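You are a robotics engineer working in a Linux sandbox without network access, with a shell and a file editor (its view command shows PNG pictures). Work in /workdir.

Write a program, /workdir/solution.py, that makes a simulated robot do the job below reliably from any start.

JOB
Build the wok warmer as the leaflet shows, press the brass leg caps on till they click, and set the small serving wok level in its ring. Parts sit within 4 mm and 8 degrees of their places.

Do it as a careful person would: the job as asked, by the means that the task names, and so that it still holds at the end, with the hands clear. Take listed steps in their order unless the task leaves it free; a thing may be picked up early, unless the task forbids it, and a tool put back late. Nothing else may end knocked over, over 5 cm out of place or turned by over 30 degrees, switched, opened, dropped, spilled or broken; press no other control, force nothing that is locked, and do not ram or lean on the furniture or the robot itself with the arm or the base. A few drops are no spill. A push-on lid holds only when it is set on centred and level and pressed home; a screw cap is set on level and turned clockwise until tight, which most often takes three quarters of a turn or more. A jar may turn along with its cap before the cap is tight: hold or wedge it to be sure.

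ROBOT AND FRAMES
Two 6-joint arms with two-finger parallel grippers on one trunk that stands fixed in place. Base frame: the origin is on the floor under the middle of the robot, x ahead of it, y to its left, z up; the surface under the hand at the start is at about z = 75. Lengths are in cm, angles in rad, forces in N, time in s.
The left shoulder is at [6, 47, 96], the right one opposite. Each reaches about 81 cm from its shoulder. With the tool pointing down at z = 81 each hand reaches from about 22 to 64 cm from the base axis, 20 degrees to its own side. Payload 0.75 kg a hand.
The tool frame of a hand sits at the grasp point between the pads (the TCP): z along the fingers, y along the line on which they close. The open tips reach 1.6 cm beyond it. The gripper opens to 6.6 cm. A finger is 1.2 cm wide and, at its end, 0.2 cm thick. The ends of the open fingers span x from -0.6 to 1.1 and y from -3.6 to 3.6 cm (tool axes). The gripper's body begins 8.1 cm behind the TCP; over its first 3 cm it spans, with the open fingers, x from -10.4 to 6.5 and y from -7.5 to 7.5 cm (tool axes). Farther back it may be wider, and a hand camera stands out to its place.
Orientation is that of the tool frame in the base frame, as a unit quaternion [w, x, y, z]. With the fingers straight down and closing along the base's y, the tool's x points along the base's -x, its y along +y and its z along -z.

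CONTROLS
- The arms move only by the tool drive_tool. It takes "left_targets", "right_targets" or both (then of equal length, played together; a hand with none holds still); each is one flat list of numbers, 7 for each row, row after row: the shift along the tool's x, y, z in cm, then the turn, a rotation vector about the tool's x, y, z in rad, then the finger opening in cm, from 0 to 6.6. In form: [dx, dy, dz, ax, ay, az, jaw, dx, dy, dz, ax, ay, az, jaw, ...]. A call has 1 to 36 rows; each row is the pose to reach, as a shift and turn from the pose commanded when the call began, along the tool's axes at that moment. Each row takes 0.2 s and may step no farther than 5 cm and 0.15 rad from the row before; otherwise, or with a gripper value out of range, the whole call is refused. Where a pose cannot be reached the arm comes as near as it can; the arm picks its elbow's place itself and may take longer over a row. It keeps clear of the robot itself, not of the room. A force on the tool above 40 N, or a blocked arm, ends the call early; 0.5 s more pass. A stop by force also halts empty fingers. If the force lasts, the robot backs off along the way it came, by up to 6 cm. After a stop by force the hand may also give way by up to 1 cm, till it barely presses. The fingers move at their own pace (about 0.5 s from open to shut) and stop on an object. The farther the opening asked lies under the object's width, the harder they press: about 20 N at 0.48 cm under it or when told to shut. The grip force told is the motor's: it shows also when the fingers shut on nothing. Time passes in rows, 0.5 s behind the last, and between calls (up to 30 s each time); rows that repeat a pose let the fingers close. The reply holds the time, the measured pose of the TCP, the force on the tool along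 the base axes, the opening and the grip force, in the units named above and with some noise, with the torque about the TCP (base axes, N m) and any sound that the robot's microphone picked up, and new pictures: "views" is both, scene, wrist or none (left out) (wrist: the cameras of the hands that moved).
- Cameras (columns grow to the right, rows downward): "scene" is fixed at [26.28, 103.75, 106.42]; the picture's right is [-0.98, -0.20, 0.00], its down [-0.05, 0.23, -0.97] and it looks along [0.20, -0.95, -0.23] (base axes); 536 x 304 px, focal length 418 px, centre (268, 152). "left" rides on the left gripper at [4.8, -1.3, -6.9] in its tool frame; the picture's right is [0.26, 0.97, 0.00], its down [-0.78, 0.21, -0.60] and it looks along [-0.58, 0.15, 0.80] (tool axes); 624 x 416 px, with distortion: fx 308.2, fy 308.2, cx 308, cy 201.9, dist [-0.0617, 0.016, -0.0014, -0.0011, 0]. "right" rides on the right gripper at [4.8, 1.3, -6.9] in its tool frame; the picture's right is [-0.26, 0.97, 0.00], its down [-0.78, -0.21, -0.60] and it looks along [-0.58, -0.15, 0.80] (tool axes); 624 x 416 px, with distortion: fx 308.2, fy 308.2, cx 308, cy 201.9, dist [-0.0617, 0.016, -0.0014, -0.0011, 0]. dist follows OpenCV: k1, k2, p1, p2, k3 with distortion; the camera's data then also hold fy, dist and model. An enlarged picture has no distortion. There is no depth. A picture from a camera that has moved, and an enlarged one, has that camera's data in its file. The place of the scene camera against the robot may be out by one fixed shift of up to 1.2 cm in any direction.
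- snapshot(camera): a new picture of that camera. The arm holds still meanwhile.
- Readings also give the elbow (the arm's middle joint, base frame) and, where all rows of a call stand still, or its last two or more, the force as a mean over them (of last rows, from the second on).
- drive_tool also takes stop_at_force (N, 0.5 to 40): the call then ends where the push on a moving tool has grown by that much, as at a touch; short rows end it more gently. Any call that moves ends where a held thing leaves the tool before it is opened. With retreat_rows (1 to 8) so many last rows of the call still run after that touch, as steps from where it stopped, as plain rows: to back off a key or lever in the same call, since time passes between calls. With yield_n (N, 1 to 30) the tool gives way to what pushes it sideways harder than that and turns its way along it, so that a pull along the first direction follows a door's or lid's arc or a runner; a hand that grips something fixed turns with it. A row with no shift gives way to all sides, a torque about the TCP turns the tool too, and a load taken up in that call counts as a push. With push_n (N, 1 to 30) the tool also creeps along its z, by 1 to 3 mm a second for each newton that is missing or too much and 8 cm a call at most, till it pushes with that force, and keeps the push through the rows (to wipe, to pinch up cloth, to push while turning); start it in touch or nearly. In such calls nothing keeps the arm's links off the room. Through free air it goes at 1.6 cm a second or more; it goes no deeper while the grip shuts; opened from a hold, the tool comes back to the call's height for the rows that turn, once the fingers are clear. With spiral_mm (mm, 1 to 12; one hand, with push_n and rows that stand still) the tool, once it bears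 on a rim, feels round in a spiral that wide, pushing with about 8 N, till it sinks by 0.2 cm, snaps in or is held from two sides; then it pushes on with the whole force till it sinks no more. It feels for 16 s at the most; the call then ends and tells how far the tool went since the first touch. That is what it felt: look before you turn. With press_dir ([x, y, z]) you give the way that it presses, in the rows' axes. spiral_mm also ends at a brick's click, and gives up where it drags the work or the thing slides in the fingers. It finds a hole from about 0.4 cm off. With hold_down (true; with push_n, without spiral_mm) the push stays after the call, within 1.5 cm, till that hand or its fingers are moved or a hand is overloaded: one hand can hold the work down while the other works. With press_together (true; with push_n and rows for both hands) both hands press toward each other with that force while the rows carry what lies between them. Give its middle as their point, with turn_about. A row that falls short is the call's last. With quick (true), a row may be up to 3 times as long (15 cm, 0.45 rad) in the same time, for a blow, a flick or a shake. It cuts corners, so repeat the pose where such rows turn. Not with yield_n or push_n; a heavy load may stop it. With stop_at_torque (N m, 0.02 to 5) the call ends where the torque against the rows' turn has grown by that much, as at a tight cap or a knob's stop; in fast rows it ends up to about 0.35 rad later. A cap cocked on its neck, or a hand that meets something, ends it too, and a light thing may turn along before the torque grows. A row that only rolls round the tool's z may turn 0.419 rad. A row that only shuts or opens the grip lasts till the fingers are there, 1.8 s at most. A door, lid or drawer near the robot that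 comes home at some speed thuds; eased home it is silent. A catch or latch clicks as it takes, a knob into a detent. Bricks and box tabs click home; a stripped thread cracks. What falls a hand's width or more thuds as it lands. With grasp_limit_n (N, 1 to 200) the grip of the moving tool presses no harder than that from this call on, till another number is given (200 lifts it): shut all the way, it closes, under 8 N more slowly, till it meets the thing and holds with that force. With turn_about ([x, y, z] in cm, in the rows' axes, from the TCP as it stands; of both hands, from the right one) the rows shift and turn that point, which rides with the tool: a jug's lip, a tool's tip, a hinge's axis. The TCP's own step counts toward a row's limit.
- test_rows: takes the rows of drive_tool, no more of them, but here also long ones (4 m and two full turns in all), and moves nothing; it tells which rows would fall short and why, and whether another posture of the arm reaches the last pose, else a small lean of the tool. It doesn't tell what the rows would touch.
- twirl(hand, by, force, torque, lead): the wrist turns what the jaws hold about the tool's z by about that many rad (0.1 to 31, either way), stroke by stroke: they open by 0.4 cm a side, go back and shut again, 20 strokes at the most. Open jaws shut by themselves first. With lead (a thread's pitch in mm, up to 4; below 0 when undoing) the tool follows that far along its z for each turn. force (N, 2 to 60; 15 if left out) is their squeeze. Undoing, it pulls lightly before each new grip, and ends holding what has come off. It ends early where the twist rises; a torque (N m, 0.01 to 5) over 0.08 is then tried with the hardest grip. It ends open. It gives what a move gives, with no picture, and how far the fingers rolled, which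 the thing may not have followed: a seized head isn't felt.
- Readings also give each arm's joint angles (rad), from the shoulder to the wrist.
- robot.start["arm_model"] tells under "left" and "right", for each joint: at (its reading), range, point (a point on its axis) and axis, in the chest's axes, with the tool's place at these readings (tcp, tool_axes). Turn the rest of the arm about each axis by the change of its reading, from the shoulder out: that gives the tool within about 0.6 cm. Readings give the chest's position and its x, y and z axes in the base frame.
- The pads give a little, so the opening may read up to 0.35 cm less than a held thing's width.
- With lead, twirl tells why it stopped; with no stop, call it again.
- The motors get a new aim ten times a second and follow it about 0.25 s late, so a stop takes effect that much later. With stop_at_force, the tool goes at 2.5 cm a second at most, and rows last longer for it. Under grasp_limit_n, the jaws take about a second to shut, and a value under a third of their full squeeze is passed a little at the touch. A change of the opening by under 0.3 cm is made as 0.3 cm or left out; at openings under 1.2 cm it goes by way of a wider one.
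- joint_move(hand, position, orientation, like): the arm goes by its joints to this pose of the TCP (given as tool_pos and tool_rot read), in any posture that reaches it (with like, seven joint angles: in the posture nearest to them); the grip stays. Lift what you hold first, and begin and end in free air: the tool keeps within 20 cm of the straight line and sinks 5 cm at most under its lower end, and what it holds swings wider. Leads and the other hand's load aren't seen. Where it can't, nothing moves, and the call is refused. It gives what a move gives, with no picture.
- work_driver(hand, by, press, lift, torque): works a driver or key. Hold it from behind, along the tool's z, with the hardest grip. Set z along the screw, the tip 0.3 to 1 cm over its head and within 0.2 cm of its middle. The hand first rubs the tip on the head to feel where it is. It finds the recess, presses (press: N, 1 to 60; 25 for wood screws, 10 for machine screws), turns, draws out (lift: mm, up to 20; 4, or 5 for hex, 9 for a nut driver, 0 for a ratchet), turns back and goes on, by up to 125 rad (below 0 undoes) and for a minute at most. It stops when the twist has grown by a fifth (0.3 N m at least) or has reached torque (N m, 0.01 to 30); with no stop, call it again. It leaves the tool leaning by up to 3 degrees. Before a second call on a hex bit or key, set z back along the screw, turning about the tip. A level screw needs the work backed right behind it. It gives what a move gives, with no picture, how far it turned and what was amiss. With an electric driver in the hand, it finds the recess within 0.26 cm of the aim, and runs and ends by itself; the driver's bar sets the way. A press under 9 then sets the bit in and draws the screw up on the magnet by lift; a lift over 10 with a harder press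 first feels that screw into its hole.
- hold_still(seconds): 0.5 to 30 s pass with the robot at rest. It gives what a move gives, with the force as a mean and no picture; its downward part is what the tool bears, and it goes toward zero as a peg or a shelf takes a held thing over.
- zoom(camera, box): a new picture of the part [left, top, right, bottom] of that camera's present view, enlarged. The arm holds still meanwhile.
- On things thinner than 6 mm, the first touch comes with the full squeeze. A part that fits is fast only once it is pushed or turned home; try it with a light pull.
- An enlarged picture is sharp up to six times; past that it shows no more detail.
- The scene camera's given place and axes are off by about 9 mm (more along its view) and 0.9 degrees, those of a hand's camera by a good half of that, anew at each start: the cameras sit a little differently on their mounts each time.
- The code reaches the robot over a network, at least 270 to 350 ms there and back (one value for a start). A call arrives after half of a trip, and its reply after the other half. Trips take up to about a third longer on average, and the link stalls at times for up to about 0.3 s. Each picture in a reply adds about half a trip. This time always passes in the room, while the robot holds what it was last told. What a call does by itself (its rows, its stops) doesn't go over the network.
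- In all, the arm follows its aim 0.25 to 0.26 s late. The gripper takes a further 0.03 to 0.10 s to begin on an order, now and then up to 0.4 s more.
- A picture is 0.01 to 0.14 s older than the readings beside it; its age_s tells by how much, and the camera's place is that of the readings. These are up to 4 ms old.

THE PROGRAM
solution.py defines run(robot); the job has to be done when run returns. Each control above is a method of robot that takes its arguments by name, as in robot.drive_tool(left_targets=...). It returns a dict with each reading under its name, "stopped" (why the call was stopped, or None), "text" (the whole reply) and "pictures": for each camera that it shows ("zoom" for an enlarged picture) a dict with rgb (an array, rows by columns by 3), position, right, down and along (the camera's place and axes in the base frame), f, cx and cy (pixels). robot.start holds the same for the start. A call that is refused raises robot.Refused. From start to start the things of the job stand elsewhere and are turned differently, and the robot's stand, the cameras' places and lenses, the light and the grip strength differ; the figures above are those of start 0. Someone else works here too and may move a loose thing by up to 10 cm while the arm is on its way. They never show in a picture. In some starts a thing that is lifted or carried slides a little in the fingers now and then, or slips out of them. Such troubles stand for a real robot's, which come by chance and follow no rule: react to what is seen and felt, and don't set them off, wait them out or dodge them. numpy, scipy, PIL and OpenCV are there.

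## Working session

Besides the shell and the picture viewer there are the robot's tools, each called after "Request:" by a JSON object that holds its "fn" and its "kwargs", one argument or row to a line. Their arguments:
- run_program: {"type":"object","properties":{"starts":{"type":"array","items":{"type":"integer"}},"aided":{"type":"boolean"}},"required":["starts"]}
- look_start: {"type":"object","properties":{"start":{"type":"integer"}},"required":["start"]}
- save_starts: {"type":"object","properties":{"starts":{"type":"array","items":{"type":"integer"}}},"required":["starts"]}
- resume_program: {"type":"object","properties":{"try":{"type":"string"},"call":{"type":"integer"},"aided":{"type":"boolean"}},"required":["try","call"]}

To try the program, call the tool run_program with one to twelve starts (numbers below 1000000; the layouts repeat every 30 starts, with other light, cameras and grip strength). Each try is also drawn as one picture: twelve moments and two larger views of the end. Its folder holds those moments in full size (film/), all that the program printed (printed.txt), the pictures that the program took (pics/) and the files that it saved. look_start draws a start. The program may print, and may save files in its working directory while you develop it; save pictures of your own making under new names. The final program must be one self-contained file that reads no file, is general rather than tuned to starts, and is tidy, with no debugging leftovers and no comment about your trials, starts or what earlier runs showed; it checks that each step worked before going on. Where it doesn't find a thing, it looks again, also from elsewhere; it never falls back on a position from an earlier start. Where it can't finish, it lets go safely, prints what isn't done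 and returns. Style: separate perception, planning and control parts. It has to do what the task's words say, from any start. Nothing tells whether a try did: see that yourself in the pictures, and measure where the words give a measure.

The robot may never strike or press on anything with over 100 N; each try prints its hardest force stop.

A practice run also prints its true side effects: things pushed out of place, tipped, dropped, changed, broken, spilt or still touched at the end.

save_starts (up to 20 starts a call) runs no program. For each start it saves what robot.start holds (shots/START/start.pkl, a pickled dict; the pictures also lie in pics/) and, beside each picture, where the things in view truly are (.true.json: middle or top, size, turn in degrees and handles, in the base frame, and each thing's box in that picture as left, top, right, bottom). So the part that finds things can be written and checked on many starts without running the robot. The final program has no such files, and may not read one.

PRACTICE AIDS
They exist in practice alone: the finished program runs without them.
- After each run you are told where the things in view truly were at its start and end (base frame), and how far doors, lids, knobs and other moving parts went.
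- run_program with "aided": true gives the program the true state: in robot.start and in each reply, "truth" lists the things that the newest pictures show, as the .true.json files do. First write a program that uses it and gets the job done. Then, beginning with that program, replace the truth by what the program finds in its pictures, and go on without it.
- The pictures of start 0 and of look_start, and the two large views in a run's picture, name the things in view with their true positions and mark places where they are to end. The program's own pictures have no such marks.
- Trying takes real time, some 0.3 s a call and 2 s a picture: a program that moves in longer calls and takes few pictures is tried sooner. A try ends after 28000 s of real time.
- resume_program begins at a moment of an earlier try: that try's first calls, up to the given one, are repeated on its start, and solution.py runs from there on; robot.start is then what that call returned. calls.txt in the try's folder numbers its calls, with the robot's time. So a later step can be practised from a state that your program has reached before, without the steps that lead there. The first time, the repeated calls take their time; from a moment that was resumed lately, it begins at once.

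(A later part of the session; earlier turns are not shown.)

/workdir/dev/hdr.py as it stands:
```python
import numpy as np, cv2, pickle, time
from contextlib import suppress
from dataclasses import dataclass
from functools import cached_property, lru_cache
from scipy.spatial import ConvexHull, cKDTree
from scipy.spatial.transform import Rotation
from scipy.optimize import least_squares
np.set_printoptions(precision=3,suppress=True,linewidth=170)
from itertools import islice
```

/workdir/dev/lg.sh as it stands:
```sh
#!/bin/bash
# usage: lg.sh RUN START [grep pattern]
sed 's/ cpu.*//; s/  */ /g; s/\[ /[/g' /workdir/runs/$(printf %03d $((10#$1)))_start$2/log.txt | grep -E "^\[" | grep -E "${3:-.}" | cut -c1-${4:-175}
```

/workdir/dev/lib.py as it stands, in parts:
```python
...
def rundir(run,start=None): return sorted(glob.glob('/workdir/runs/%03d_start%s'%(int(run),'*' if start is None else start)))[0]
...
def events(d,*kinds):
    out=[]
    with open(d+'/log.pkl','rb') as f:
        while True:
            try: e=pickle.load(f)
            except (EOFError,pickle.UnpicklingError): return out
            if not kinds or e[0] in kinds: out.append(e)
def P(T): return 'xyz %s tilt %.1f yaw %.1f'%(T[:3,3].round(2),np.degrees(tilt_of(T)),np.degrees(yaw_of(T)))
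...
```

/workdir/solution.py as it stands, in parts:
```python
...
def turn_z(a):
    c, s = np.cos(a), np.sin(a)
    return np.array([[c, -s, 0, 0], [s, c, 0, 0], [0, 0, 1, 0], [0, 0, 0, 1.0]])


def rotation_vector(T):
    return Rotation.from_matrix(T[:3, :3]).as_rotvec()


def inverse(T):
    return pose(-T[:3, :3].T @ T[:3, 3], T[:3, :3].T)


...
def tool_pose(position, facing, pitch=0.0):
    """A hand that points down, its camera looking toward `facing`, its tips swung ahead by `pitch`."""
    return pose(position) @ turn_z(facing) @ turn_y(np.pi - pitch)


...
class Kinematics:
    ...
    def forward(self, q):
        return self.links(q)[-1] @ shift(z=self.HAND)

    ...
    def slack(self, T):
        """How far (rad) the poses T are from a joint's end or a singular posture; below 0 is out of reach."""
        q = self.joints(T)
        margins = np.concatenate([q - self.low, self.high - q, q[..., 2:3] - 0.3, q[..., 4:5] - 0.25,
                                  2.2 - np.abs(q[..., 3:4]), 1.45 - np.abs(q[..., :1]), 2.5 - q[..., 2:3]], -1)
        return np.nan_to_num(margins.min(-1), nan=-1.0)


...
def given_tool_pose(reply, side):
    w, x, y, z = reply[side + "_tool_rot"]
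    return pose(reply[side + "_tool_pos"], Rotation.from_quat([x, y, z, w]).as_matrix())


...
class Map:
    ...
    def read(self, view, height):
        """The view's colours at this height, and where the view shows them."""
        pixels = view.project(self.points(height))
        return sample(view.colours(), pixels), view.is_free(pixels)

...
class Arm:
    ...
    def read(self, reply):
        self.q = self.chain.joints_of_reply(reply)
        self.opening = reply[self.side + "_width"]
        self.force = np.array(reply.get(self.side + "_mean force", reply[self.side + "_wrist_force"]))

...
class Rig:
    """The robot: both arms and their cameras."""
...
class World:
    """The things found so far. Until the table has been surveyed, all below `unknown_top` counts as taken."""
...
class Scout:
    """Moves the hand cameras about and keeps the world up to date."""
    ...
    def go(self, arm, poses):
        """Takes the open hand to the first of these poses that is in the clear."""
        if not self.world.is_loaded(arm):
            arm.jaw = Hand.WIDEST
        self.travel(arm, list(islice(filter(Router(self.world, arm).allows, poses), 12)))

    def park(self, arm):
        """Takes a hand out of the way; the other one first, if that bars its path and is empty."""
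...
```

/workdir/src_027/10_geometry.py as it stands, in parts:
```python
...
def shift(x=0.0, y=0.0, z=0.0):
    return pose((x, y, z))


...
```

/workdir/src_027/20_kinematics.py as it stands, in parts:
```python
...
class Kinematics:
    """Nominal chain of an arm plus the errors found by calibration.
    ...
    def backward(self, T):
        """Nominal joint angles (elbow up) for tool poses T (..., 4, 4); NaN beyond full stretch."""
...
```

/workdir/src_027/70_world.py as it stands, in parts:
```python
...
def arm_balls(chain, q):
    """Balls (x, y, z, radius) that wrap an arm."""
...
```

```bash
cd /workdir/runs; grep -h "out of reach" */log.txt | sed 's/ cpu.*//; s/  */ /g' | cut -c1-400 | awk '{$1="";$2=""; print}' | sed -E 's/[0-9]+(\.[0-9]+)?/N/g' | sort | uniq -c | sort -rn | head -20; grep -l "robot's body" */log.txt; cat ../dev/lib.py
```

```text
      5   TROUBLE the right arm did not arrive (out of reach) | meet:N face:N enter:N move:N
import glob,sys,os
exec(open('/workdir/dev/hdr.py').read())
for _f in sorted(glob.glob('/workdir/src/[1-9]*.py')): exec(compile(open(_f).read(),_f,'exec'))
def overlay(view,items,scale=1,crop=None,gamma=.7,solids=()):
    im=(255*(view.rgb/255.)**gamma).astype(np.uint8);o=np.zeros(2)
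    if crop is not None:
        P=np.vstack([view.project(apply(T,s.outline(apply(inverse(T),view.eye))[:,:3])) for s,T in items[:1]])
        c=(P.max(0)+P.min(0))/2;h=(P.max(0)-P.min(0)).max()*.6+4;scale=crop/2/h;o=c-h;size=(crop,crop)
    else: size=tuple((view.size*scale).astype(int))
    im=cv2.warpAffine(im,np.array([[scale,0,-o[0]*scale],[0,scale,-o[1]*scale]]),size,flags=cv2.INTER_CUBIC)
    for k,(s,T) in enumerate(items):
        X=apply(T,s.outline(apply(inverse(T),view.eye))[:,:3]);X=X[view.shows(X,solids)]
        for u in (view.project(X)-o)*scale: cv2.circle(im,tuple(np.round(u*8).astype(int)),8,[(255,0,0),(0,255,0),(0,255,255)][k%3],-1,cv2.LINE_AA,3)
    return im
def sheet(ims,cols,name='/workdir/m.png',labels=None):
    h=max(i.shape[0] for i in ims);w=max(i.shape[1] for i in ims);M=np.zeros((-(-len(ims)//cols)*h,cols*w,3),np.uint8)
    for k,i in enumerate(ims):
        r,c=divmod(k,cols);M[r*h:r*h+i.shape[0],c*w:c*w+i.shape[1]]=i
        if labels: cv2.putText(M,str(labels[k]),(c*w+3,r*h+13),0,.45,(255,255,0),1)
    cv2.imwrite(name,M[...,::-1])
def old_view(e):
    hands=[]
    for side,T in e['tools'].items():
        hands+=moved(e['T']@inverse(e['mount']),Hand.fingers(e['widths'][side])) if side==e['side'] else moved(T,Hand.solids(e['widths'][side]))
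    return View(e['pic'],e['T'],hands)
def load(run): return pickle.load(open(glob.glob('/workdir/runs/%s*'%run)[0]+'/log.pkl','rb'))
import json,functools
def rundir(run,start=None): return sorted(glob.glob('/workdir/runs/%03d_start%s'%(int(run),'*' if start is None else start)))[0]
@functools.lru_cache(None)
def _picfiles(d): return [f for f in sorted(glob.glob(d+'/pics/*.png'),key=lambda f:int(os.path.basename(f).split('_')[0])) if not os.path.basename(f).startswith('000_')][0 if glob.glob(d+'/pics/000_*') else 1:]
def picture(d,meta):
    f=d+'/pics/000_%s.png'%meta['name'] if meta['index']<0 else _picfiles(d)[meta['index']]
    assert meta['name'] in os.path.basename(f),(f,meta['name'])
    return dict(meta,rgb=np.ascontiguousarray(cv2.imread(f)[...,::-1]))
def restore(d,o):
    if isinstance(o,list): return [restore(d,v) for v in o]
    if not isinstance(o,dict): return o
    k=o.get('@')
    if k=='shape': return globals().get(o['name'])
    if k=='solid':
        if o['key'] is None: return None
        n,i=o['key']; return [Hand.FINGER,*Hand.BODY,Hand.CAMERA][i] if n=='hand' else globals()[n].solids[i][1]
    if k=='view':
        h=restore(d,o['hands']); v=View(picture(d,o['meta']),o['camera'],h[:2],h[2:],o['margin']); v.meta=o['meta']; v.play=o.get('play',v.play); return v
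    if k=='data': return globals()[o['cls']](**restore(d,o['fields']))
    return {a:restore(d,b) for a,b in o.items()}
def events(d,*kinds):
    out=[]
    with open(d+'/log.pkl','rb') as f:
        while True:
            try: e=pickle.load(f)
            except (EOFError,pickle.UnpicklingError): return out
            if not kinds or e[0] in kinds: out.append(e)
def P(T): return 'xyz %s tilt %.1f yaw %.1f'%(T[:3,3].round(2),np.degrees(tilt_of(T)),np.degrees(yaw_of(T)))
def world_of(W):
    w=World();G=globals();w.things=[Thing(G[n],T,m) for n,T,m in W['things']];w.base=w.things[0]
    w.boards=[Thing(b,T) for b,T in zip((PARTS_BOARD,WOK_BOARD),W['boards'])];w.clutter,w.front,w.back,w.unknown_top=W['clutter'],W['front'],W['back'],TABLE
    w.right,w.left=W.get('right',-65),W.get('left',65)
    return w
def gauges(d,kind='gauge',only=None):
    for e in events(d,kind):
        if only is None or e[1] in only:
            g=restore(d,e[2]);w=world_of(g['world']);yield e[1],w,w.things[g['index']],g['fits']
def crop(im,view,centre,half,size):
    c=view.project(centre);h=half*view.focal/np.linalg.norm(centre-view.eye);k=size/2/h
    return cv2.warpAffine(im,np.array([[k,0,size/2-c[0]*k],[0,k,size/2-c[1]*k]]),(size,size),flags=cv2.INTER_CUBIC),lambda u:(u-c)*k+size/2
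def marked(view,items,centre,half,size,gamma=.7):
    """items: (shape, pose, solids); matched edge points green, others red"""
    im,f=crop((255*(view.rgb/255.)**gamma).astype(np.uint8),view,centre,half,size)
    for k,(s,T,sol) in enumerate(items):
        m=Matches(s,T,freedom(.01,.001),1,view,sol)
        if not len(m.pixels): continue
        c=(m.strengths*np.exp(-.5*(m.offsets/m.tolerance[:,None])**2)).max(1)
        for u,v in zip(f(m.pixels),c): cv2.circle(im,tuple(np.round(u*8).astype(int)),8,((0,255,0),(0,255,255))[k%2] if v>.4 else ((255,0,0),(255,0,255))[k%2],-1,cv2.LINE_AA,3)
    return im
```

```bash
cd /workdir/dev; cat t2.py | head -60; cat mk.py; sed -n 430,442p ../runs/027_start86/calls.txt | cut -c1-250; ./lg.sh 027 86 . 330 | awk -F'[][ ]' '$2>=370 && $2<=410'
```

```text
_trace(Calibration,'add',lambda r,s,c,q,f:'%s surprise %.1f sup %.2f seen %.2f base %s'%(c.side,r,f.support,f.seen,_p(s.base_pose())))
_trace(Rig,'look')
def _world(w): return dict(things=[(_NAMES[id(t.shape)],t.pose,t.mounted) for t in w.things],boards=[b.pose for b in w.boards],clutter=w.clutter,front=w.front,back=w.back)
def run(robot):
    rig=Rig(_Recorder(robot)); world=World(); sc=Scout(rig,world); L,R=rig.arms
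    try:
        sc.park(R); sc.calibrate(L,8); sc.park(L); sc.calibrate(R,7); sc.park(R); sc.seek_base(L); sc.park(L)
        sc.survey(); _log('world',**_world(world)); _say('survey done',len(world.things))
        for t in world.things: _say(t.shape.name,_p(t.pose))
        sc.park(L)
        for i,t in enumerate(world.things):
            if t.shape is CAP or (t.shape in(HOLDER,CELL,COLLAR) and tilt_of(t.pose)>0.1):
                for k,(f,p) in enumerate(((-0.6,0.1),(0.9,0.1))):
                    v=sc.look_at(R,t.centre,19,facing=azimuth(t.centre-R.chain.shoulder)+f,pitch=p); z=rig.enlarge(R,v,t.centre,2*t.shape.size+0.5)
                    _log('close',i=i,k=k,view=v,zoom=z,shape=t.shape,pose=t.pose,truth=_STATE['truth'])
        sc.park(R)
        pl=Planner(rig,world)
        for n in range(4):
            d=pl.drag(); _say('drag',d and (d.arm.side,d.way,d.length,_p(d.start)),'awk',pl.awkwardness(world.base.centre))
            if not d: break
            a=d.arm; sc.park(rig.other(a)); a.grip(SOCKET_GRIPS.opening); sc.go(a,[d.start@shift(z=-4)])
            v=rig.look(a); f=fit_shape(BASE,[v],world.base.pose,freedom(0.3,0.01)); _say('base fit',f.support,difference(f.pose,world.base.pose))
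            T=f.pose@inverse(world.base.pose)@d.start
            a.move(a.chain.joints(straight(a.pose,T@shift(z=-0.8))),pace=0.3); a.creep(T,np.zeros(3)); a.grip(0); _say('gripped',a.opening,difference(a.pose,T))
            O=a.pose; force=12; last=0
            for k in range(30):
                gone=(a.pose-O)[:3,3]@d.way
                if gone>d.length-0.4: break
                if k and gone-last<0.4: force=min(force+3,34)
                last=gone; spin=wrap(yaw_of(a.pose)-yaw_of(O))
                st=a.push(pose(O[:3,3]+d.way*min(gone+1.2,d.length),(turn_z(spin)@O)[:3,:3]),force*d.way)
                _say('pull',force,difference(a.pose,O),a.opening,a.force,st)
                if st: break
            a.relax(); _say('relaxed',difference(a.pose,O),a.force); a.relax(); _say('relaxed',difference(a.pose,O),a.force); a.grip(SOCKET_GRIPS.opening); _say('opened',difference(a.pose,O))
            a.move(a.chain.joints(straight(a.pose,raised(a.pose,5))),pace=0.5); a.grip(6.6)
            B=world.base.pose; world.place_base(pose((a.pose-O)[:3,3]*(1,1,0))@B); sc.seek_base(a); _say('base moved',difference(world.base.pose,B))
        print('ok',_p(world.base.pose),'t',_STATE['t'],'cpu',time.process_time())
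    except Exception: print(traceback.format_exc()[-600:])
import sys,glob
parts=[open(f).read().strip('\n') for f in sorted(glob.glob('/workdir/src/*.py'))]
if len(sys.argv)>1: parts+=[open('/workdir/dev/'+f).read() for f in ['tail.py']+sys.argv[1:2]]+sys.argv[2:]
s='\n\n\n'.join(parts).rstrip('\n')+'\n'
compile(s,'solution.py','exec'); open('/workdir/solution.py','w').write(s); print(len(s.splitlines()),'lines')
430 887.7 s drive_tool
431 888.8 s drive_tool
432 889.3 s zoom
433 891.5 s drive_tool
434 893.1 s drive_tool
435 894.2 s drive_tool
436 894.7 s zoom
437 896.4 s drive_tool
438 898.1 s drive_tool
439 899.8 s drive_tool
440 902.8 s drive_tool
441 903.9 s drive_tool
442 905.2 s drive_tool
[371 775s] gauge 0.78 moved [0.03 -0.01 0.02 -0.02 -0.04 -0.03] off place [0.04 0.19 0.59 0.07 -0.55 0.15] | 0.63/55[0.03 0.07 -0.06 -0.08] 0.63/197[-0.04 0. 0.04 0.05]
[371 775s] thread True
[373 780s] seat True hand off [0.14 -0.01 0.06 -0.34 -0.47 -0.1 ] force [0.9 1.8 9.6]
[378 786s] gauge 0.78 moved [-0.16 0.08 0.03 0.37 0.68 0.17] off place [-0.02 0.07 0.09 0.04 0.21 0.08] | 0.60/122[0.02 0.02 -0. 0.14] 0.66/197[-0.04 0.01 0.02 0.04]
[378 786s] STATE leg
[378 786s] TAKE leg right xyz [60.51 -12.19 75.9 ] tilt 0.0 yaw 0.2 pitch 30/30 cost 2.2 to xyz [45.07 9.9 76. ] tilt 0.0 yaw -84.4
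[381 797s] inspect 0.88 moved [-0.04 0.05 0.05 0.08 0.02 -0. ] xyz [60.47 -12.13 75.95] tilt 0.1 yaw 0.2 | 
[387 806s] clasp width 1.30 off [0.06 -0.1 -0.04 -0.21 0.13 -0.02]
[394 824s] gauge 0.82 moved [0.06 0.15 0.15 1.51 -0.81 0.03] off place [0.2 0.14 3.89 0.88 -1.49 0. ] | 0.00/1[0. 0. 0. 0.] 0.60/185[0.01 -0.09 0.09 0.04]
[403 842s] gauge 0.84 moved [0.01 -0. -0.02 0.17 -0.18 0. ] off place [0.22 0.27 2.75 0.88 -1.03 0.01] | 0.00/1[0. 0. 0. 0.] 0.65/248[0.01 0.01 0.01 -0.01] 0.60/178[0.03 -0.09 0.07 0.06]
[409 853s] lower hand off [-0.04 -0.05 1.3 0.77 1.19 -0.01]
```

```bash
cd /workdir/dev; cat tail.py; cat > _t.py <<'E'
from lib import *
d=rundir(27,86)
ev=events(d)
print(set(e[0] for e in ev))
for e in ev:
    if e[0]=='call' and 430<=e[1]<=441:
        print(e[1], {k:(v if k not in('left_targets','right_targets') else len(v)//7) for k,v in e[2].items() if k!='reply'} if False else list(e[2].keys()))
        break
E
python _t.py
```

```text
# ---- development harness ----
import pickle,time,traceback,sys,os
np.set_printoptions(precision=2,suppress=True,linewidth=190)
cv2.setNumThreads(1)
_LOG=open('log.pkl','wb'); _TXT=open('log.txt','w'); _STATE=dict(n=0,pic=0,t=0.,truth=None)
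_NAMES={id(v):k for k,v in list(globals().items()) if isinstance(v,Shape)}
_SOLIDS={id(h):('hand',i) for i,h in enumerate([Hand.FINGER,*Hand.BODY,Hand.CAMERA])}
for _k,_v in list(globals().items()):
    if isinstance(_v,Shape):
        for _i,(_p,_s) in enumerate(_v.solids): _SOLIDS[id(_s)]=(_k,_i)
def _plain(o):
    if isinstance(o,Shape): return {'@':'shape','name':_NAMES.get(id(o))}
    if isinstance(o,(Hull,Lathe)): return {'@':'solid','key':_SOLIDS.get(id(o))}
    if isinstance(o,View): return {'@':'view','meta':o.meta,'camera':o.camera.copy(),'hands':_plain(o.hands),'margin':o.margin,'play':o.play}
    if isinstance(o,Arm): return {'@':'arm','side':o.side}
    if isinstance(o,Kinematics): return {'@':'chain','side':o.side}
    if hasattr(o,'__dataclass_fields__'): return {'@':'data','cls':type(o).__name__,'fields':{k:_plain(getattr(o,k)) for k in o.__dataclass_fields__}}
    if isinstance(o,dict): return {k:_plain(v) for k,v in o.items() if k!='rgb'}
    if isinstance(o,(list,tuple)): return [_plain(v) for v in o]
    if o is None or isinstance(o,(np.ndarray,np.generic,str,int,float,bool)): return o
    return repr(type(o))
def _log(kind,**d): pickle.dump((kind,_STATE['n'],_plain(d)),_LOG); _LOG.flush()
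def _say(*a): print('[%d %.0fs]'%(_STATE['n'],_STATE['t']),*a,file=_TXT,flush=True)
_view_init=View.__init__
def _init(self,picture,*a,**k): _view_init(self,picture,*a,**k); self.meta={k:v for k,v in picture.items() if k!='rgb'}
View.__init__=_init
class _Recorder:
    def __init__(s,robot):
        s.robot,s.start,s.Refused=robot,robot.start,robot.Refused
        for c,p in s.start.get('pictures',{}).items(): p['index'],p['name']=-1,c
        _log('start',reply=s.start)
    def __getattr__(s,name):
        def call(**a):
            w0=time.time()
            try: r=getattr(s.robot,name)(**a); r['wall']=time.time()-w0
            except s.Refused as e: _log('refused',name=name,args=a,why=str(e)); _say('REFUSED',name,e); raise
            _STATE['n']+=1; _STATE['t']=r.get('t',_STATE['t'])
            for c,p in r.get('pictures',{}).items(): p['index'],p['name']=_STATE['pic'],c; _STATE['pic']+=1
            if r.get('pictures') and 'truth' in r:
                tr=r['truth']['things'] if isinstance(r['truth'],dict) else r['truth']
                old=[t for t in _STATE['truth'] or [] if all(t['name']!=u['name'] or np.linalg.norm(np.subtract(t['centre'],u['centre']))>1.2 for u in tr) and _STATE['n']-t['n']<30]
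                _STATE['all']=_STATE['truth']=[dict(t,n=_STATE['n']) for t in tr]+old
            if r.get('stopped') or 'out of reach' in r['text']: _say('STOPPED',r.get('stopped'),r['text'][-200:].replace('\n',' '))
            for l in r['text'].splitlines():
                if not l.startswith(('left','right','t:','chest','stop')) and name!='zoom': _say('TEXT',l)
            _log('call',name=name,args=a,reply=r); return r
        return call
def _trace(owner,name,show=None,keep=True):
    f=getattr(owner,name) if owner else globals()[name]
    def g(*a,**k):
        t=time.process_time(); r=f(*a,**k)
        if keep: _log(name,args=a[1:] if owner else a,kw=k,result=r)
        if show and (x:=str(show(r,*a,**k)))!='-': _say(name,x,'cpu %.1f'%(time.process_time()-t))
        return r
    setattr(owner,name,g) if owner else globals().__setitem__(name,g)
def _p(T): return 'xyz %s tilt %.1f yaw %.1f'%(T[:3,3],np.degrees(tilt_of(T)),np.degrees(yaw_of(T)))
{'world', 'add', 'look', 'start', 'confirm', 'inspect', 'gauge', 'end', 'enlarge', 'take', 'study', 'call'}
430 ['name', 'args', 'reply']
```

```bash
cd /workdir/dev; cat > _t.py <<'E'
from lib import *
np.set_printoptions(precision=2,suppress=True,linewidth=200)
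d=rundir(27,86)
for e in events(d,'call'):
    if 432<=e[1]<=441:
        a,r=e[2]['args'],e[2]['reply']
        print(e[1],e[2]['name'],{k:(len(v)//7 if 'targets' in k else v) for k,v in a.items()})
        if 'right_tool_pos' in r: print('   R',r['right_tool_pos'],np.array(r['right_joint angles']),r['right_wrist_force'],'| L',r['left_tool_pos'],r['left_wrist_force'])
        if e[1] in(437,438,439): print(np.array(a['right_targets']).reshape(-1,7))
E
python _t.py
```

```text
432 zoom {'camera': 'left', 'box': [158, 9, 462, 212]}
433 drive_tool {'right_targets': 5}
   R [45.25, 10.3, 84.67] [ 0.99  1.1   0.    0.55 -0.09  0.96  0.06] [6.6, 9.6, -3.8] | L [53.05, 18.55, 87.65] [-1.9, 1.0, 0.8]
434 drive_tool {'right_targets': 4}
   R [45.3, 10.4, 86.66] [ 0.99  1.09  0.    0.51 -0.09  1.    0.05] [1.2, 0.3, -4.8] | L [53.05, 18.55, 87.64] [-1.7, 1.1, -0.3]
435 drive_tool {'right_targets': 1, 'views': 'wrist'}
   R [45.34, 10.41, 86.78] [ 0.99  1.09  0.    0.51 -0.09  1.    0.05] [0.3, 0.2, -4.1] | L [53.05, 18.55, 87.63] [-1.5, 0.2, 0.5]
436 zoom {'camera': 'left', 'box': [135, 9, 485, 242]}
437 drive_tool {'right_targets': 2}
   R [45.3, 10.41, 88.26] [ 0.99  1.09  0.    0.47 -0.09  1.05  0.05] [-4.6, -7.9, -1.5] | L [53.06, 18.56, 87.62] [-1.4, 0.7, 0.7]
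[[ 0.66  0.04  0.7   0.    0.02 -0.    0.  ]
 [ 0.26 -0.02  0.06  0.    0.02 -0.    0.  ]]
438 drive_tool {'right_targets': 11}
   R [44.39, 8.23, 87.46] [ 0.99  0.98  0.    0.67 -0.1   1.02  0.05] [-6.4, -9.7, -2.4] | L [53.04, 18.55, 87.6] [-8.2, 1.9, -1.2]
[[ -0.96  -0.02  -3.29   0.    -0.02  -0.     0.  ]
 [ -0.96  -0.16  -5.54   0.    -0.02  -0.     0.  ]
 [ -0.59  -2.23  -5.16   0.01  -0.01   0.02   0.  ]
 [ -0.16  -4.28  -4.81   0.03  -0.01   0.05   0.  ]
 [  0.85  -8.06  -4.24   0.05   0.01   0.09   0.  ]
 [  2.07 -11.77  -3.79   0.08   0.02   0.14   0.  ]
 [  3.49 -15.41  -3.48   0.1    0.03   0.18   0.  ]
 [  5.11 -18.95  -3.29   0.12   0.04   0.23   0.  ]
 [  6.92 -22.38  -3.23   0.15   0.05   0.28   0.  ]
 [  8.91 -25.69  -3.29   0.17   0.06   0.32   0.  ]
 [  8.91 -25.69  -3.29   0.17   0.06   0.32   0.  ]]
439 drive_tool {'right_targets': 4}
   R [43.81, 8.54, 89.4] [ 1.    0.98  0.    0.6  -0.09  1.1   0.05] [1.1, 2.3, -5.1] | L [53.05, 18.55, 87.61] [-7.7, 1.6, -0.4]
[[-1.02 -0.09 -1.59 -0.   -0.02  0.    0.  ]
 [-1.35 -0.15 -2.26 -0.   -0.02  0.    0.  ]
 [-1.69 -0.21 -2.93 -0.   -0.02  0.    0.  ]
 [-2.01 -0.27 -3.6  -0.   -0.02  0.    0.  ]]
440 drive_tool {'right_targets': 10}
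   R [60.66, -12.29, 86.57] [ 0.58  0.85  0.    0.96 -0.04  0.86  0.01] [13.1, 7.5, -2.3] | L [53.06, 18.55, 87.62] [-7.1, 2.3, -0.2]
441 drive_tool {'right_targets': 1, 'views': 'wrist'}
   R [60.65, -12.26, 86.6] [ 0.58  0.85  0.    0.96 -0.04  0.86  0.01] [9.1, 6.1, -2.9] | L [53.06, 18.55, 87.63] [-5.3, 2.0, -0.4]
```

```bash
cd /workdir/runs; for f in 02[0-7]_*/log.txt; do grep -A1 "STOPPED stopped" $f | grep -v "^--" | sed -E 's/ cpu.*//; s/  */ /g; s/\(the readings are from after the stop\).*measured one//; s/\]\] stops.*//; s/the force on the tool passed its limit/F/' | cut -c1-170 | sed "s/^/${f%%\/*} /"; done | head -70
```

```text
020_start3 [103 1327s] STOPPED stopped in row 4 (right hand): F at 40 N 
020_start3 [104 1329s] press False
020_start3 [159 1403s] STOPPED stopped in row 3 (right hand): F at 40 N 
020_start3 [160 1404s] press False
020_start3 [211 1474s] STOPPED stopped in row 4 (right hand): F at 44 N 
020_start3 [212 1475s] press False
021_start3 [84 1384s] STOPPED stopped in row 4 (left hand): F at 41 N 
021_start3 [84 1384s] push -31.0 tip [42.81 12.33 85.84] force [ 1.3 -0.9 -0.1]
024_start34 [159 390s] STOPPED stopped in row 1 (right hand): the held thing left the tool; the commanded pose is now the measured one t position: [-0.01, 0.01, 95.99] chest axes: [[
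024_start34 [159 390s] TROUBLE the right arm did not arrive (stopped in row 1 (right hand): the held thing left the tool; the commanded pose is now the measured one) | mount:2462 del
024_start34 [183 435s] STOPPED stopped in row 6 (right hand): the held thing left the tool; the commanded pose is now the measured one t position: [-0.01, 0.01, 95.99] chest axes: [[
024_start34 [183 435s] TROUBLE the right arm did not arrive (stopped in row 6 (right hand): the held thing left the tool; the commanded pose is now the measured one) | mount:2462 del
024_start34 [903 1729s] STOPPED stopped in row 4 (left hand): the held thing left the tool; the commanded pose is now the measured one st position: [-0.01, 0.01, 95.99] chest axes: [
024_start34 [903 1729s] TROUBLE the left arm did not arrive (stopped in row 4 (left hand): the held thing left the tool; the commanded pose is now the measured one) | mount:2462 deli
025_start42 [686 1499s] STOPPED stopped in row 4 (left hand): the held thing left the tool; the commanded pose is now the measured one hest position: [-0.0, 0.02, 96.0] chest axes: [
025_start42 [686 1499s] TROUBLE the left arm did not arrive (stopped in row 4 (left hand): the held thing left the tool; the commanded pose is now the measured one) | take:2331 leave
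025_start42 [712 1563s] STOPPED stopped in row 4 (left hand): F at 40 N 
025_start42 [712 1563s] TROUBLE the left arm did not arrive (stopped in row 4 (left hand): F at 40 N ) | take:2331 leave:2251 slide:1192 move:1156
025_start42 [714 1566s] STOPPED stopped in row 3 (left hand): F at 40 N 
025_start42 [714 1566s] TROUBLE the left arm did not arrive (stopped in row 3 (left hand): F at 40 N ) | back_off:2493 leave:2251 slide:1192 move:1156
025_start42 [715 1569s] STOPPED stopped in row 8 (left hand): F at 40 N 
025_start42 [715 1569s] TROUBLE the left arm did not arrive (stopped in row 8 (left hand): F at 40 N ) | back_off:2493 leave:2251 slide:1192 move:1156
025_start42 [716 1571s] STOPPED stopped in row 8 (left hand): F at 40 N 
025_start42 [719 1579s] STATE leg
025_start42 [968 2193s] STOPPED stopped in row 2 (right hand): F at 42 N 
025_start42 [969 2195s] TROUBLE a finger has met something | mount:2601 take:2327 clasp:2270 approach:2266
025_start43 [821 1926s] STOPPED stopped in row 4 (right hand): F at 42 N 
025_start43 [822 1928s] TROUBLE a finger has met something | mount:2601 take:2327 clasp:2270 approach:2266
025_start43 [848 1984s] STOPPED stopped in row 1 (right hand): F at 45 N 
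025_start43 [850 1988s] TROUBLE the fingers have shut on the wrong thing | persist:2523 mount:2601 take:2327 clasp:2276
025_start43 [874 2054s] STOPPED stopped in row 4 (right hand): F at 41 N 
025_start43 [875 2056s] TROUBLE a finger has met something | mount:2600 next_move:2589 nudge:2316 approach:2266
025_start44 [619 1284s] STOPPED stopped in row 4 (right hand): F at 40 N 
025_start44 [620 1286s] TROUBLE a finger has met something | mount:2600 next_move:2589 nudge:2316 approach:2266
025_start44 [629 1304s] STOPPED stopped in row 4 (right hand): F at 44 N 
025_start44 [630 1306s] TROUBLE a finger has met something | mount:2601 take:2327 clasp:2270 approach:2266
025_start44 [639 1339s] STOPPED stopped in row 4 (right hand): F at 42 N 
025_start44 [640 1341s] TROUBLE a finger has met something | mount:2600 next_move:2589 nudge:2316 approach:2266
025_start44 [649 1361s] STOPPED stopped in row 4 (right hand): F at 43 N 
025_start44 [650 1363s] TROUBLE a finger has met something | mount:2600 next_move:2589 nudge:2316 approach:2266
025_start45 [800 1762s] STOPPED stopped in row 9 (left hand): the held thing left the tool; the commanded pose is now the measured one hest position: [-0.0, 0.0, 95.99] chest axes: [
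025_start45 [800 1762s] TROUBLE the left arm did not arrive (stopped in row 9 (left hand): the held thing left the tool; the commanded pose is now the measured one) | mount:2602 deli
025_start46 [98 262s] STOPPED stopped in row 2 (right hand): the held thing left the tool; the commanded pose is now the measured one st position: [0.01, -0.01, 96.0] chest axes: [[1
025_start46 [102 269s] add right surprise 66.2 sup 0.75 seen 0.94 base xyz [41.24 5.38 75. ] tilt 0.0 yaw 171.6
025_start46 [761 1654s] STOPPED stopped in row 3 (right hand): the held thing left the tool; the commanded pose is now the measured one st position: [0.01, -0.01, 96.0] chest axes: [
025_start46 [761 1654s] TROUBLE the right arm did not arrive (stopped in row 3 (right hand): the held thing left the tool; the commanded pose is now the measured one) | mount:2602 de
025_start46 [823 1778s] STOPPED stopped in row 4 (right hand): F at 40 N 
025_start46 [831 1791s] lower hand off [ 0.39 0.14 0.72 0.05 -1.01 0.08]
025_start46 [861 1856s] STOPPED stopped in row 4 (right hand): the held thing left the tool; the commanded pose is now the measured one t axes: [[1.0, 0.0, 0.0], [0.0, 1.0, 0.0], [0.
025_start46 [861 1856s] TROUBLE the right arm did not arrive (stopped in row 4 (right hand): the held thing left the tool; the commanded pose is now the measured one) | mount:2602 de
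025_start46 [886 1914s] STOPPED stopped in row 4 (right hand): the held thing left the tool; the commanded pose is now the measured one t axes: [[1.0, 0.0, 0.0], [0.0, 1.0, 0.0], [0.
025_start46 [886 1914s] TROUBLE the right arm did not arrive (stopped in row 4 (right hand): the held thing left the tool; the commanded pose is now the measured one) | mount:2602 de
025_start46 [983 2138s] STOPPED stopped in row 4 (right hand): F at 40 N 
025_start46 [984 2139s] CHAOS drop at row 3 hand [53.84, -19.24, 80.11]
025_start46 [1016 2209s] STOPPED stopped in row 4 (right hand): the held thing left the tool; the commanded pose is now the measured one t axes: [[1.0, 0.0, 0.0], [0.0, 1.0, 0.0], [0
025_start46 [1016 2209s] TROUBLE the right arm did not arrive (stopped in row 4 (right hand): the held thing left the tool; the commanded pose is now the measured one) | mount:2601 t
025_start46 [1153 2568s] STOPPED stopped in row 2 (right hand): the held thing left the tool; the commanded pose is now the measured one t axes: [[1.0, 0.0, 0.0], [0.0, 1.0, 0.0], [0
025_start46 [1153 2568s] TROUBLE the right arm did not arrive (stopped in row 2 (right hand): the held thing left the tool; the commanded pose is now the measured one) | take:2331 le
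025_start47 [1011 2322s] STOPPED stopped in row 4 (right hand): the held thing left the tool; the commanded pose is now the measured one t position: [0.01, -0.01, 95.99] chest axes: 
025_start47 [1011 2322s] TROUBLE the right arm did not arrive (stopped in row 4 (right hand): the held thing left the tool; the commanded pose is now the measured one) | mount:2601 t
025_start49 [238 548s] STOPPED stopped in row 4 (right hand): the held thing left the tool; the commanded pose is now the measured one t position: [-0.0, -0.01, 95.97] chest axes: [[
025_start49 [238 548s] TROUBLE the right arm did not arrive (stopped in row 4 (right hand): the held thing left the tool; the commanded pose is now the measured one) | mount:2602 del
026_start51 [759 2167s] STOPPED stopped in row 16 (right hand): the held thing left the tool; the commanded pose is now the measured one st position: [-0.0, 0.0, 96.02] chest axes: [
026_start51 [759 2167s] TROUBLE the right arm did not arrive (stopped in row 16 (right hand): the held thing left the tool; the commanded pose is now the measured one) | mount:2778 d
026_start58 [130 419s] STOPPED stopped in row 4 (right hand): the held thing left the tool; the commanded pose is now the measured one t position: [-0.01, -0.0, 96.01] chest axes: [[
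026_start58 [130 419s] TROUBLE the right arm did not arrive (stopped in row 4 (right hand): the held thing left the tool; the commanded pose is now the measured one) | mount:2778 del
027_start62 [120 309s] STOPPED stopped in row 4 (right hand): the held thing left the tool; the commanded pose is now the measured one est position: [0.02, 0.0, 95.99] chest axes: [[
027_start62 [124 316s] add right surprise 64.9 sup 0.74 seen 0.99 base xyz [36.87 8.82 75. ] tilt 0.0 yaw -178.1
027_start68 [840 1717s] STOPPED stopped in row 4 (right hand): F at 40 N 
027_start68 [840 1717s] push -28.0 tip [43.44 -7.72 85.92] force [4.2 4.6 3.1]
```

```bash
cd /workdir/dev; cat > _t.py <<'E'
from lib import *
np.set_printoptions(precision=2,suppress=True,linewidth=200)
d=rundir(27,66)
st=events(d,'start')[0][2]['reply']
ch=Kinematics('right',st)
print(st['arm_model']['right']['point'], st['arm_model']['right']['range'])
for e in events(d,'call','take'):
    if 889<=e[1]<=896:
        if e[0]=='take':
            T=e[2]['start']; print('take',P(T),T[:3,2]); q=ch.backward(T@shift(z=-4)); print(q); print(arm_balls(ch,q)); continue
        a,r=e[2]['args'],e[2]['reply']
        print(e[1],e[2]['name'],{k:(len(v)//7 if 'targets' in k else v) for k,v in a.items()})
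        print('   R',r['right_tool_pos'],np.array(r['right_joint angles']),r['right_elbow'],[l for l in r['text'].splitlines() if 'reach' in l])
E
python _t.py | head -90
```

```text
[[6.0, -47.0, -4.8], [6.0, -47.0, 0.0], [6.0, -47.0, 0.0], [12.84, -38.7, 28.63], [25.41, -23.43, 31.58], [31.7, -15.8, 33.05], [31.6, -15.91, 22.57]] [[-3.05433, 3.05433], [-1.81514, 1.22173], [0.0, 0.0], [0.03491, 3.10669], [-3.05433, 3.05433], [-1.8326, 2.19911], [-3.05433, 3.05433]]
889 drive_tool {'right_targets': 2}
   R [39.86, -1.54, 89.16] [ 0.96  0.83  0.    0.84 -0.08  1.44  0.  ] [21.0, -25.7, 111.88] []
take xyz [ 26.34 -20.49  76.6 ] tilt 135.4 yaw -82.8 [ 0.09 -0.7  -0.71]
[ 1.17  0.75  1.57 -0.36  1.54 -0.38]
[[ 25.92 -17.35  79.8    4.2 ]
 [ 21.53 -14.74  82.99   3.6 ]
 [ 29.47 -13.7   83.02   3.6 ]
 [ 19.71 -12.42  85.55   3.2 ]
 [ 30.62 -11.    85.59   3.2 ]
 [ 25.61 -15.24  88.51   3.  ]
 [ 24.26  -4.75  82.71   4.6 ]
 [ 24.94 -10.04  87.27   4.  ]
 [ 24.47  -6.56  90.83   4.5 ]
 [  6.   -47.    96.     6.5 ]
 [  8.39 -41.29 100.49   6.5 ]
 [ 10.78 -35.58 104.98   6.5 ]
 [ 13.17 -29.87 109.47   6.5 ]
 [ 15.57 -24.17 113.96   6.5 ]
 [ 17.27 -20.09 109.9    5.  ]
 [ 18.98 -16.02 105.84   5.  ]
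 [ 20.69 -11.94 101.78   5.  ]
 [ 22.39  -7.87  97.72   5.  ]
 [ 24.1   -3.79  93.66   5.  ]]
890 drive_tool {'right_targets': 16}
   R [26.14, -16.77, 80.25] [ 1.22  0.73  0.    1.57 -0.44  1.52 -0.36] [14.4, -23.99, 114.38] ["right hand out of reach, approached as far as the arm can: row 15 (row 15: the arm would meet the robot's body; short by 0.5 cm and 0.0 rad)"]
take xyz [ 26.34 -20.49  76.6 ] tilt 135.4 yaw -82.8 [ 0.09 -0.7  -0.71]
[ 1.17  0.75  1.57 -0.36  1.54 -0.38]
[[ 25.92 -17.35  79.8    4.2 ]
 [ 21.53 -14.74  82.99   3.6 ]
 [ 29.47 -13.7   83.02   3.6 ]
 [ 19.71 -12.42  85.55   3.2 ]
 [ 30.62 -11.    85.59   3.2 ]
 [ 25.61 -15.24  88.51   3.  ]
 [ 24.26  -4.75  82.71   4.6 ]
 [ 24.94 -10.04  87.27   4.  ]
 [ 24.47  -6.56  90.83   4.5 ]
 [  6.   -47.    96.     6.5 ]
 [  8.39 -41.29 100.49   6.5 ]
 [ 10.78 -35.58 104.98   6.5 ]
 [ 13.17 -29.87 109.47   6.5 ]
 [ 15.57 -24.17 113.96   6.5 ]
 [ 17.27 -20.09 109.9    5.  ]
 [ 18.98 -16.02 105.84   5.  ]
 [ 20.69 -11.94 101.78   5.  ]
 [ 22.39  -7.87  97.72   5.  ]
 [ 24.1   -3.79  93.66   5.  ]]
891 drive_tool {'right_targets': 2}
   R [25.99, -16.93, 79.87] [ 1.22  0.73  0.    1.58 -0.44  1.51 -0.36] [14.41, -24.01, 114.3] ["right hand out of reach, approached as far as the arm can: row 1 (row 1: the arm would meet the robot's body; short by 1.4 cm and 0.017 rad)"]
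take xyz [ 26.34 -20.49  76.6 ] tilt 135.4 yaw -82.8 [ 0.09 -0.7  -0.71]
[ 1.17  0.75  1.57 -0.36  1.54 -0.38]
[[ 25.92 -17.35  79.8    4.2 ]
 [ 21.53 -14.74  82.99   3.6 ]
 [ 29.47 -13.7   83.02   3.6 ]
 [ 19.71 -12.42  85.55   3.2 ]
 [ 30.62 -11.    85.59   3.2 ]
 [ 25.61 -15.24  88.51   3.  ]
 [ 24.26  -4.75  82.71   4.6 ]
 [ 24.94 -10.04  87.27   4.  ]
 [ 24.47  -6.56  90.83   4.5 ]
 [  6.   -47.    96.     6.5 ]
 [  8.39 -41.29 100.49   6.5 ]
 [ 10.78 -35.58 104.98   6.5 ]
 [ 13.17 -29.87 109.47   6.5 ]
 [ 15.57 -24.17 113.96   6.5 ]
 [ 17.27 -20.09 109.9    5.  ]
 [ 18.98 -16.02 105.84   5.  ]
 [ 20.69 -11.94 101.78   5.  ]
 [ 22.39  -7.87  97.72   5.  ]
 [ 24.1   -3.79  93.66   5.  ]]
892 drive_tool {'right_targets': 2}
   R [25.96, -16.97, 79.82] [ 1.22  0.74  0.    1.58 -0.44  1.51 -0.36] [14.4, -23.9, 114.21] ["right hand out of reach, approached as far as the arm can: row 1 (row 1: the arm would meet the robot's body; short by 1.1 cm and 0.017 rad)"]
take xyz [ 26.34 -20.49  76.6 ] tilt 135.4 yaw -82.8 [ 0.09 -0.7  -0.71]
[ 1.17  0.75  1.57 -0.36  1.54 -0.38]
[[ 25.92 -17.35  79.8    4.2 ]
 [ 21.53 -14.74  82.99   3.6 ]
 [ 29.47 -13.7   83.02   3.6 ]
 [ 19.71 -12.42  85.55   3.2 ]
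 [ 30.62 -11.    85.59   3.2 ]
 [ 25.61 -15.24  88.51   3.  ]
 [ 24.26  -4.75  82.71   4.6 ]
 [ 24.94 -10.04  87.27   4.  ]
 [ 24.47  -6.56  90.83   4.5 ]
 [  6.   -47.    96.     6.5 ]
 [  8.39 -41.29 100.49   6.5 ]
 [ 10.78 -35.58 104.98   6.5 ]
 [ 13.17 -29.87 109.47   6.5 ]
 [ 15.57 -24.17 113.96   6.5 ]
 [ 17.27 -20.09 109.9    5.  ]
 [ 18.98 -16.02 105.84   5.  ]
```

View /workdir/start0/pics/000_scene.png

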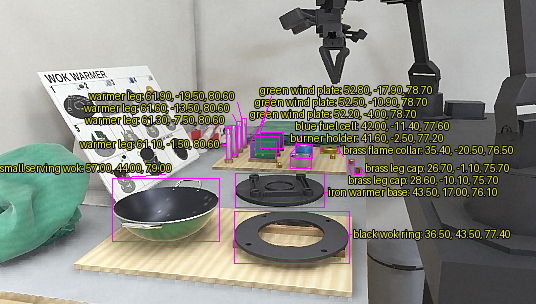

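```bash
cd /workdir/dev; cp ../solution.py /workdir/solution_027dev.py; cat > t5.py <<'E'
def run(robot):
    rig=Rig(robot); rng=np.random.default_rng(1); out=[]
    for arm in rig.arms[::-1]:
        ch=arm.chain; n=0; T0=given_tool_pose(robot.start,arm.side)
        while n<(420 if arm.side=='right' else 120):
            p=(rng.uniform(19,32),rng.uniform(-40,25)*ch.sign,rng.uniform(76,100) if rng.random()<.5 else 77)
            T=tool_pose(p,rng.uniform(-np.pi,np.pi),rng.uniform(0,1.0))@turn_z(rng.uniform(-.5,.5)*(rng.random()<.3))
            if ch.slack(T)<0.03: continue
            q=ch.backward(T); B=arm_balls(ch,q); B=B[np.abs(B[:,1])<30]
            if (B[:,0]-B[:,3]).min()>17: continue
            step=inverse(T0)@T
            try: r=robot.test_rows(**{arm.side+'_targets':[*step[:3,3],*rotation_vector(step),6.6]})
            except robot.Refused as e: print(e); continue
            out.append((arm.side,T,q,r['text'])); n+=1
            if n<4: print(r['text'])
        if arm.side=='right':
            World_=World(); Scout(rig,World_).park(rig.right)
    pickle.dump(out,open('reach.pkl','wb'))
E
python - <<'E'
s=open('/workdir/dev/t5.py').read()
s=s.replace("    for arm in rig.arms[::-1]:\n","    sc=Scout(rig,World()); sc.park(rig.left)\n    for arm in rig.arms[::-1]:\n").replace("T0=given_tool_pose(robot.start,arm.side)","T0=ch.forward(arm.aim)").replace("World_=World(); Scout(rig,World_).park(rig.right)","sc.park(rig.right); sc.go(rig.left,[given_tool_pose(robot.start,'left')])")
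open('/workdir/dev/t5.py','w').write(s)
E
python mk.py t5.py
```

```text
2912 lines
```

Request:
{"fn": "run_program", "kwargs": {
  "starts": [0]
}}

```text
start 0: the program crashed; ended at 3 s after 3 calls; force stops 0; side effects: none; picture: runs/028_start0/film.png
truly, at the start (base frame, cm): iron warmer base middle [43.5, 17.0, 76.1], turned 16.0 degrees; burner holder middle [41.6, -2.5, 77.2], turned -87.0 degrees; blue fuel cell middle [42.0, -11.4, 77.6], turned -87.0 degrees; brass flame collar middle [35.4, -20.5, 76.5], turned 162.0 degrees; green wind plate middle [52.2, -4.0, 78.7], turned 3.0 degrees; green wind plate middle [52.5, -10.9, 78.7], turned 3.0 degrees; green wind plate middle [52.8, -17.9, 78.7], turned 3.0 degrees; warmer leg middle [61.1, -1.5, 80.6], turned -87.0 degrees; warmer leg middle [61.3, -7.5, 80.6], turned -87.0 degrees; warmer leg middle [61.6, -13.5, 80.6], turned -87.0 degrees; warmer leg middle [61.9, -19.5, 80.6], turned -87.0 degrees; black wok ring middle [36.5, 43.5, 77.4], turned -89.0 degrees; small serving wok middle [57.0, 44.0, 79.0], turned -89.0 degrees; brass leg cap middle [33.7, -11.4, 76.6], turned 150.0 degrees; brass leg cap middle [26.7, -1.1, 75.7], turned 151.0 degrees; brass leg cap middle [28.6, -10.1, 75.7], turned -47.0 degrees
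truly, at the end (base frame, cm): iron warmer base middle [43.5, 17.0, 76.1], turned 16.0 degrees; burner holder middle [41.6, -2.5, 77.2], turned -87.0 degrees; blue fuel cell middle [42.0, -11.4, 77.6], turned -87.0 degrees; brass flame collar middle [35.4, -20.5, 76.5], turned 162.0 degrees; green wind plate middle [52.2, -4.0, 78.7], turned 3.0 degrees; green wind plate middle [52.5, -10.9, 78.7], turned 3.0 degrees; green wind plate middle [52.8, -17.9, 78.7], turned 3.0 degrees; warmer leg middle [61.1, -1.5, 80.6], turned -87.0 degrees; warmer leg middle [61.3, -7.5, 80.6], turned -87.0 degrees; warmer leg middle [61.6, -13.5, 80.6], turned -87.0 degrees; warmer leg middle [61.9, -19.5, 80.6], turned -87.0 degrees; black wok ring middle [36.5, 43.5, 77.4], turned -89.0 degrees; small serving wok middle [57.0, 44.0, 79.0], turned -89.0 degrees; brass leg cap middle [33.7, -11.4, 76.6], turned 150.0 degrees; brass leg cap middle [26.7, -1.1, 75.7], turned 151.0 degrees; brass leg cap middle [28.6, -10.1, 75.7], turned -47.0 degrees
every row is in reach
every row is in reach
Traceback (most recent call last):
  File "solution.py", line 2904, in run
    if (B[:,0]-B[:,3]).min()>17: continue
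       ~~~~~~~~~~~~~~~~~~~^^
ValueError: zero-size array to reduction operation minimum which has no identity
```

```bash
cd /workdir/dev; sed -i 's/(B\[:,0\]-B\[:,3\]).min()>17/(B[:,0]-B[:,3]).min(initial=99)>17/' t5.py; python mk.py t5.py
```

```text
2912 lines
```

Request:
{"fn": "run_program", "kwargs": {
  "starts": [0],
  "aided": true
}}

```text
start 0: the program ran to its end; ended at 173 s after 543 calls; force stops 0; side effects: none; picture: runs/029_start0/film.png
truly, at the start (base frame, cm): iron warmer base middle [43.5, 17.0, 76.1], turned 16.0 degrees; burner holder middle [41.6, -2.5, 77.2], turned -87.0 degrees; blue fuel cell middle [42.0, -11.4, 77.6], turned -87.0 degrees; brass flame collar middle [35.4, -20.5, 76.5], turned 162.0 degrees; green wind plate middle [52.2, -4.0, 78.7], turned 3.0 degrees; green wind plate middle [52.5, -10.9, 78.7], turned 3.0 degrees; green wind plate middle [52.8, -17.9, 78.7], turned 3.0 degrees; warmer leg middle [61.1, -1.5, 80.6], turned -87.0 degrees; warmer leg middle [61.3, -7.5, 80.6], turned -87.0 degrees; warmer leg middle [61.6, -13.5, 80.6], turned -87.0 degrees; warmer leg middle [61.9, -19.5, 80.6], turned -87.0 degrees; black wok ring middle [36.5, 43.5, 77.4], turned -89.0 degrees; small serving wok middle [57.0, 44.0, 79.0], turned -89.0 degrees; brass leg cap middle [33.7, -11.4, 76.6], turned 150.0 degrees; brass leg cap middle [26.7, -1.1, 75.7], turned 151.0 degrees; brass leg cap middle [28.6, -10.1, 75.7], turned -47.0 degrees
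truly, at the end (base frame, cm): iron warmer base middle [43.5, 17.0, 76.1], turned 16.0 degrees; burner holder middle [41.6, -2.5, 77.2], turned -87.0 degrees; blue fuel cell middle [42.0, -11.4, 77.6], turned -87.0 degrees; brass flame collar middle [35.4, -20.5, 76.5], turned 162.0 degrees; green wind plate middle [52.2, -4.0, 78.7], turned 3.0 degrees; green wind plate middle [52.5, -10.9, 78.7], turned 3.0 degrees; green wind plate middle [52.8, -17.9, 78.7], turned 3.0 degrees; warmer leg middle [61.1, -1.5, 80.6], turned -87.0 degrees; warmer leg middle [61.3, -7.5, 80.6], turned -87.0 degrees; warmer leg middle [61.6, -13.5, 80.6], turned -87.0 degrees; warmer leg middle [61.9, -19.5, 80.6], turned -87.0 degrees; black wok ring middle [36.5, 43.5, 77.4], turned -89.0 degrees; small serving wok middle [57.0, 44.0, 79.0], turned -89.0 degrees; brass leg cap middle [33.7, -11.4, 76.6], turned 150.0 degrees; brass leg cap middle [26.7, -1.1, 75.7], turned 151.0 degrees; brass leg cap middle [28.6, -10.1, 75.7], turned -47.0 degrees
every row is in reach
every row is in reach
right hand would fall short: row 1 (row 1: joint 6 at its end (1 is at the shoulder); short by 8.1 cm and 1.065 rad; another posture of the arm reaches the last pose)
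every row is in reach
every row is in reach
left hand would fall short: row 1 (row 1: the arm would meet the robot's body; short by 3.7 cm and 0.209 rad; no clear posture reaches the last pose from here; it does with the tool turned by [-0.262, 0.401, 0.209] rad about the base axes)
```

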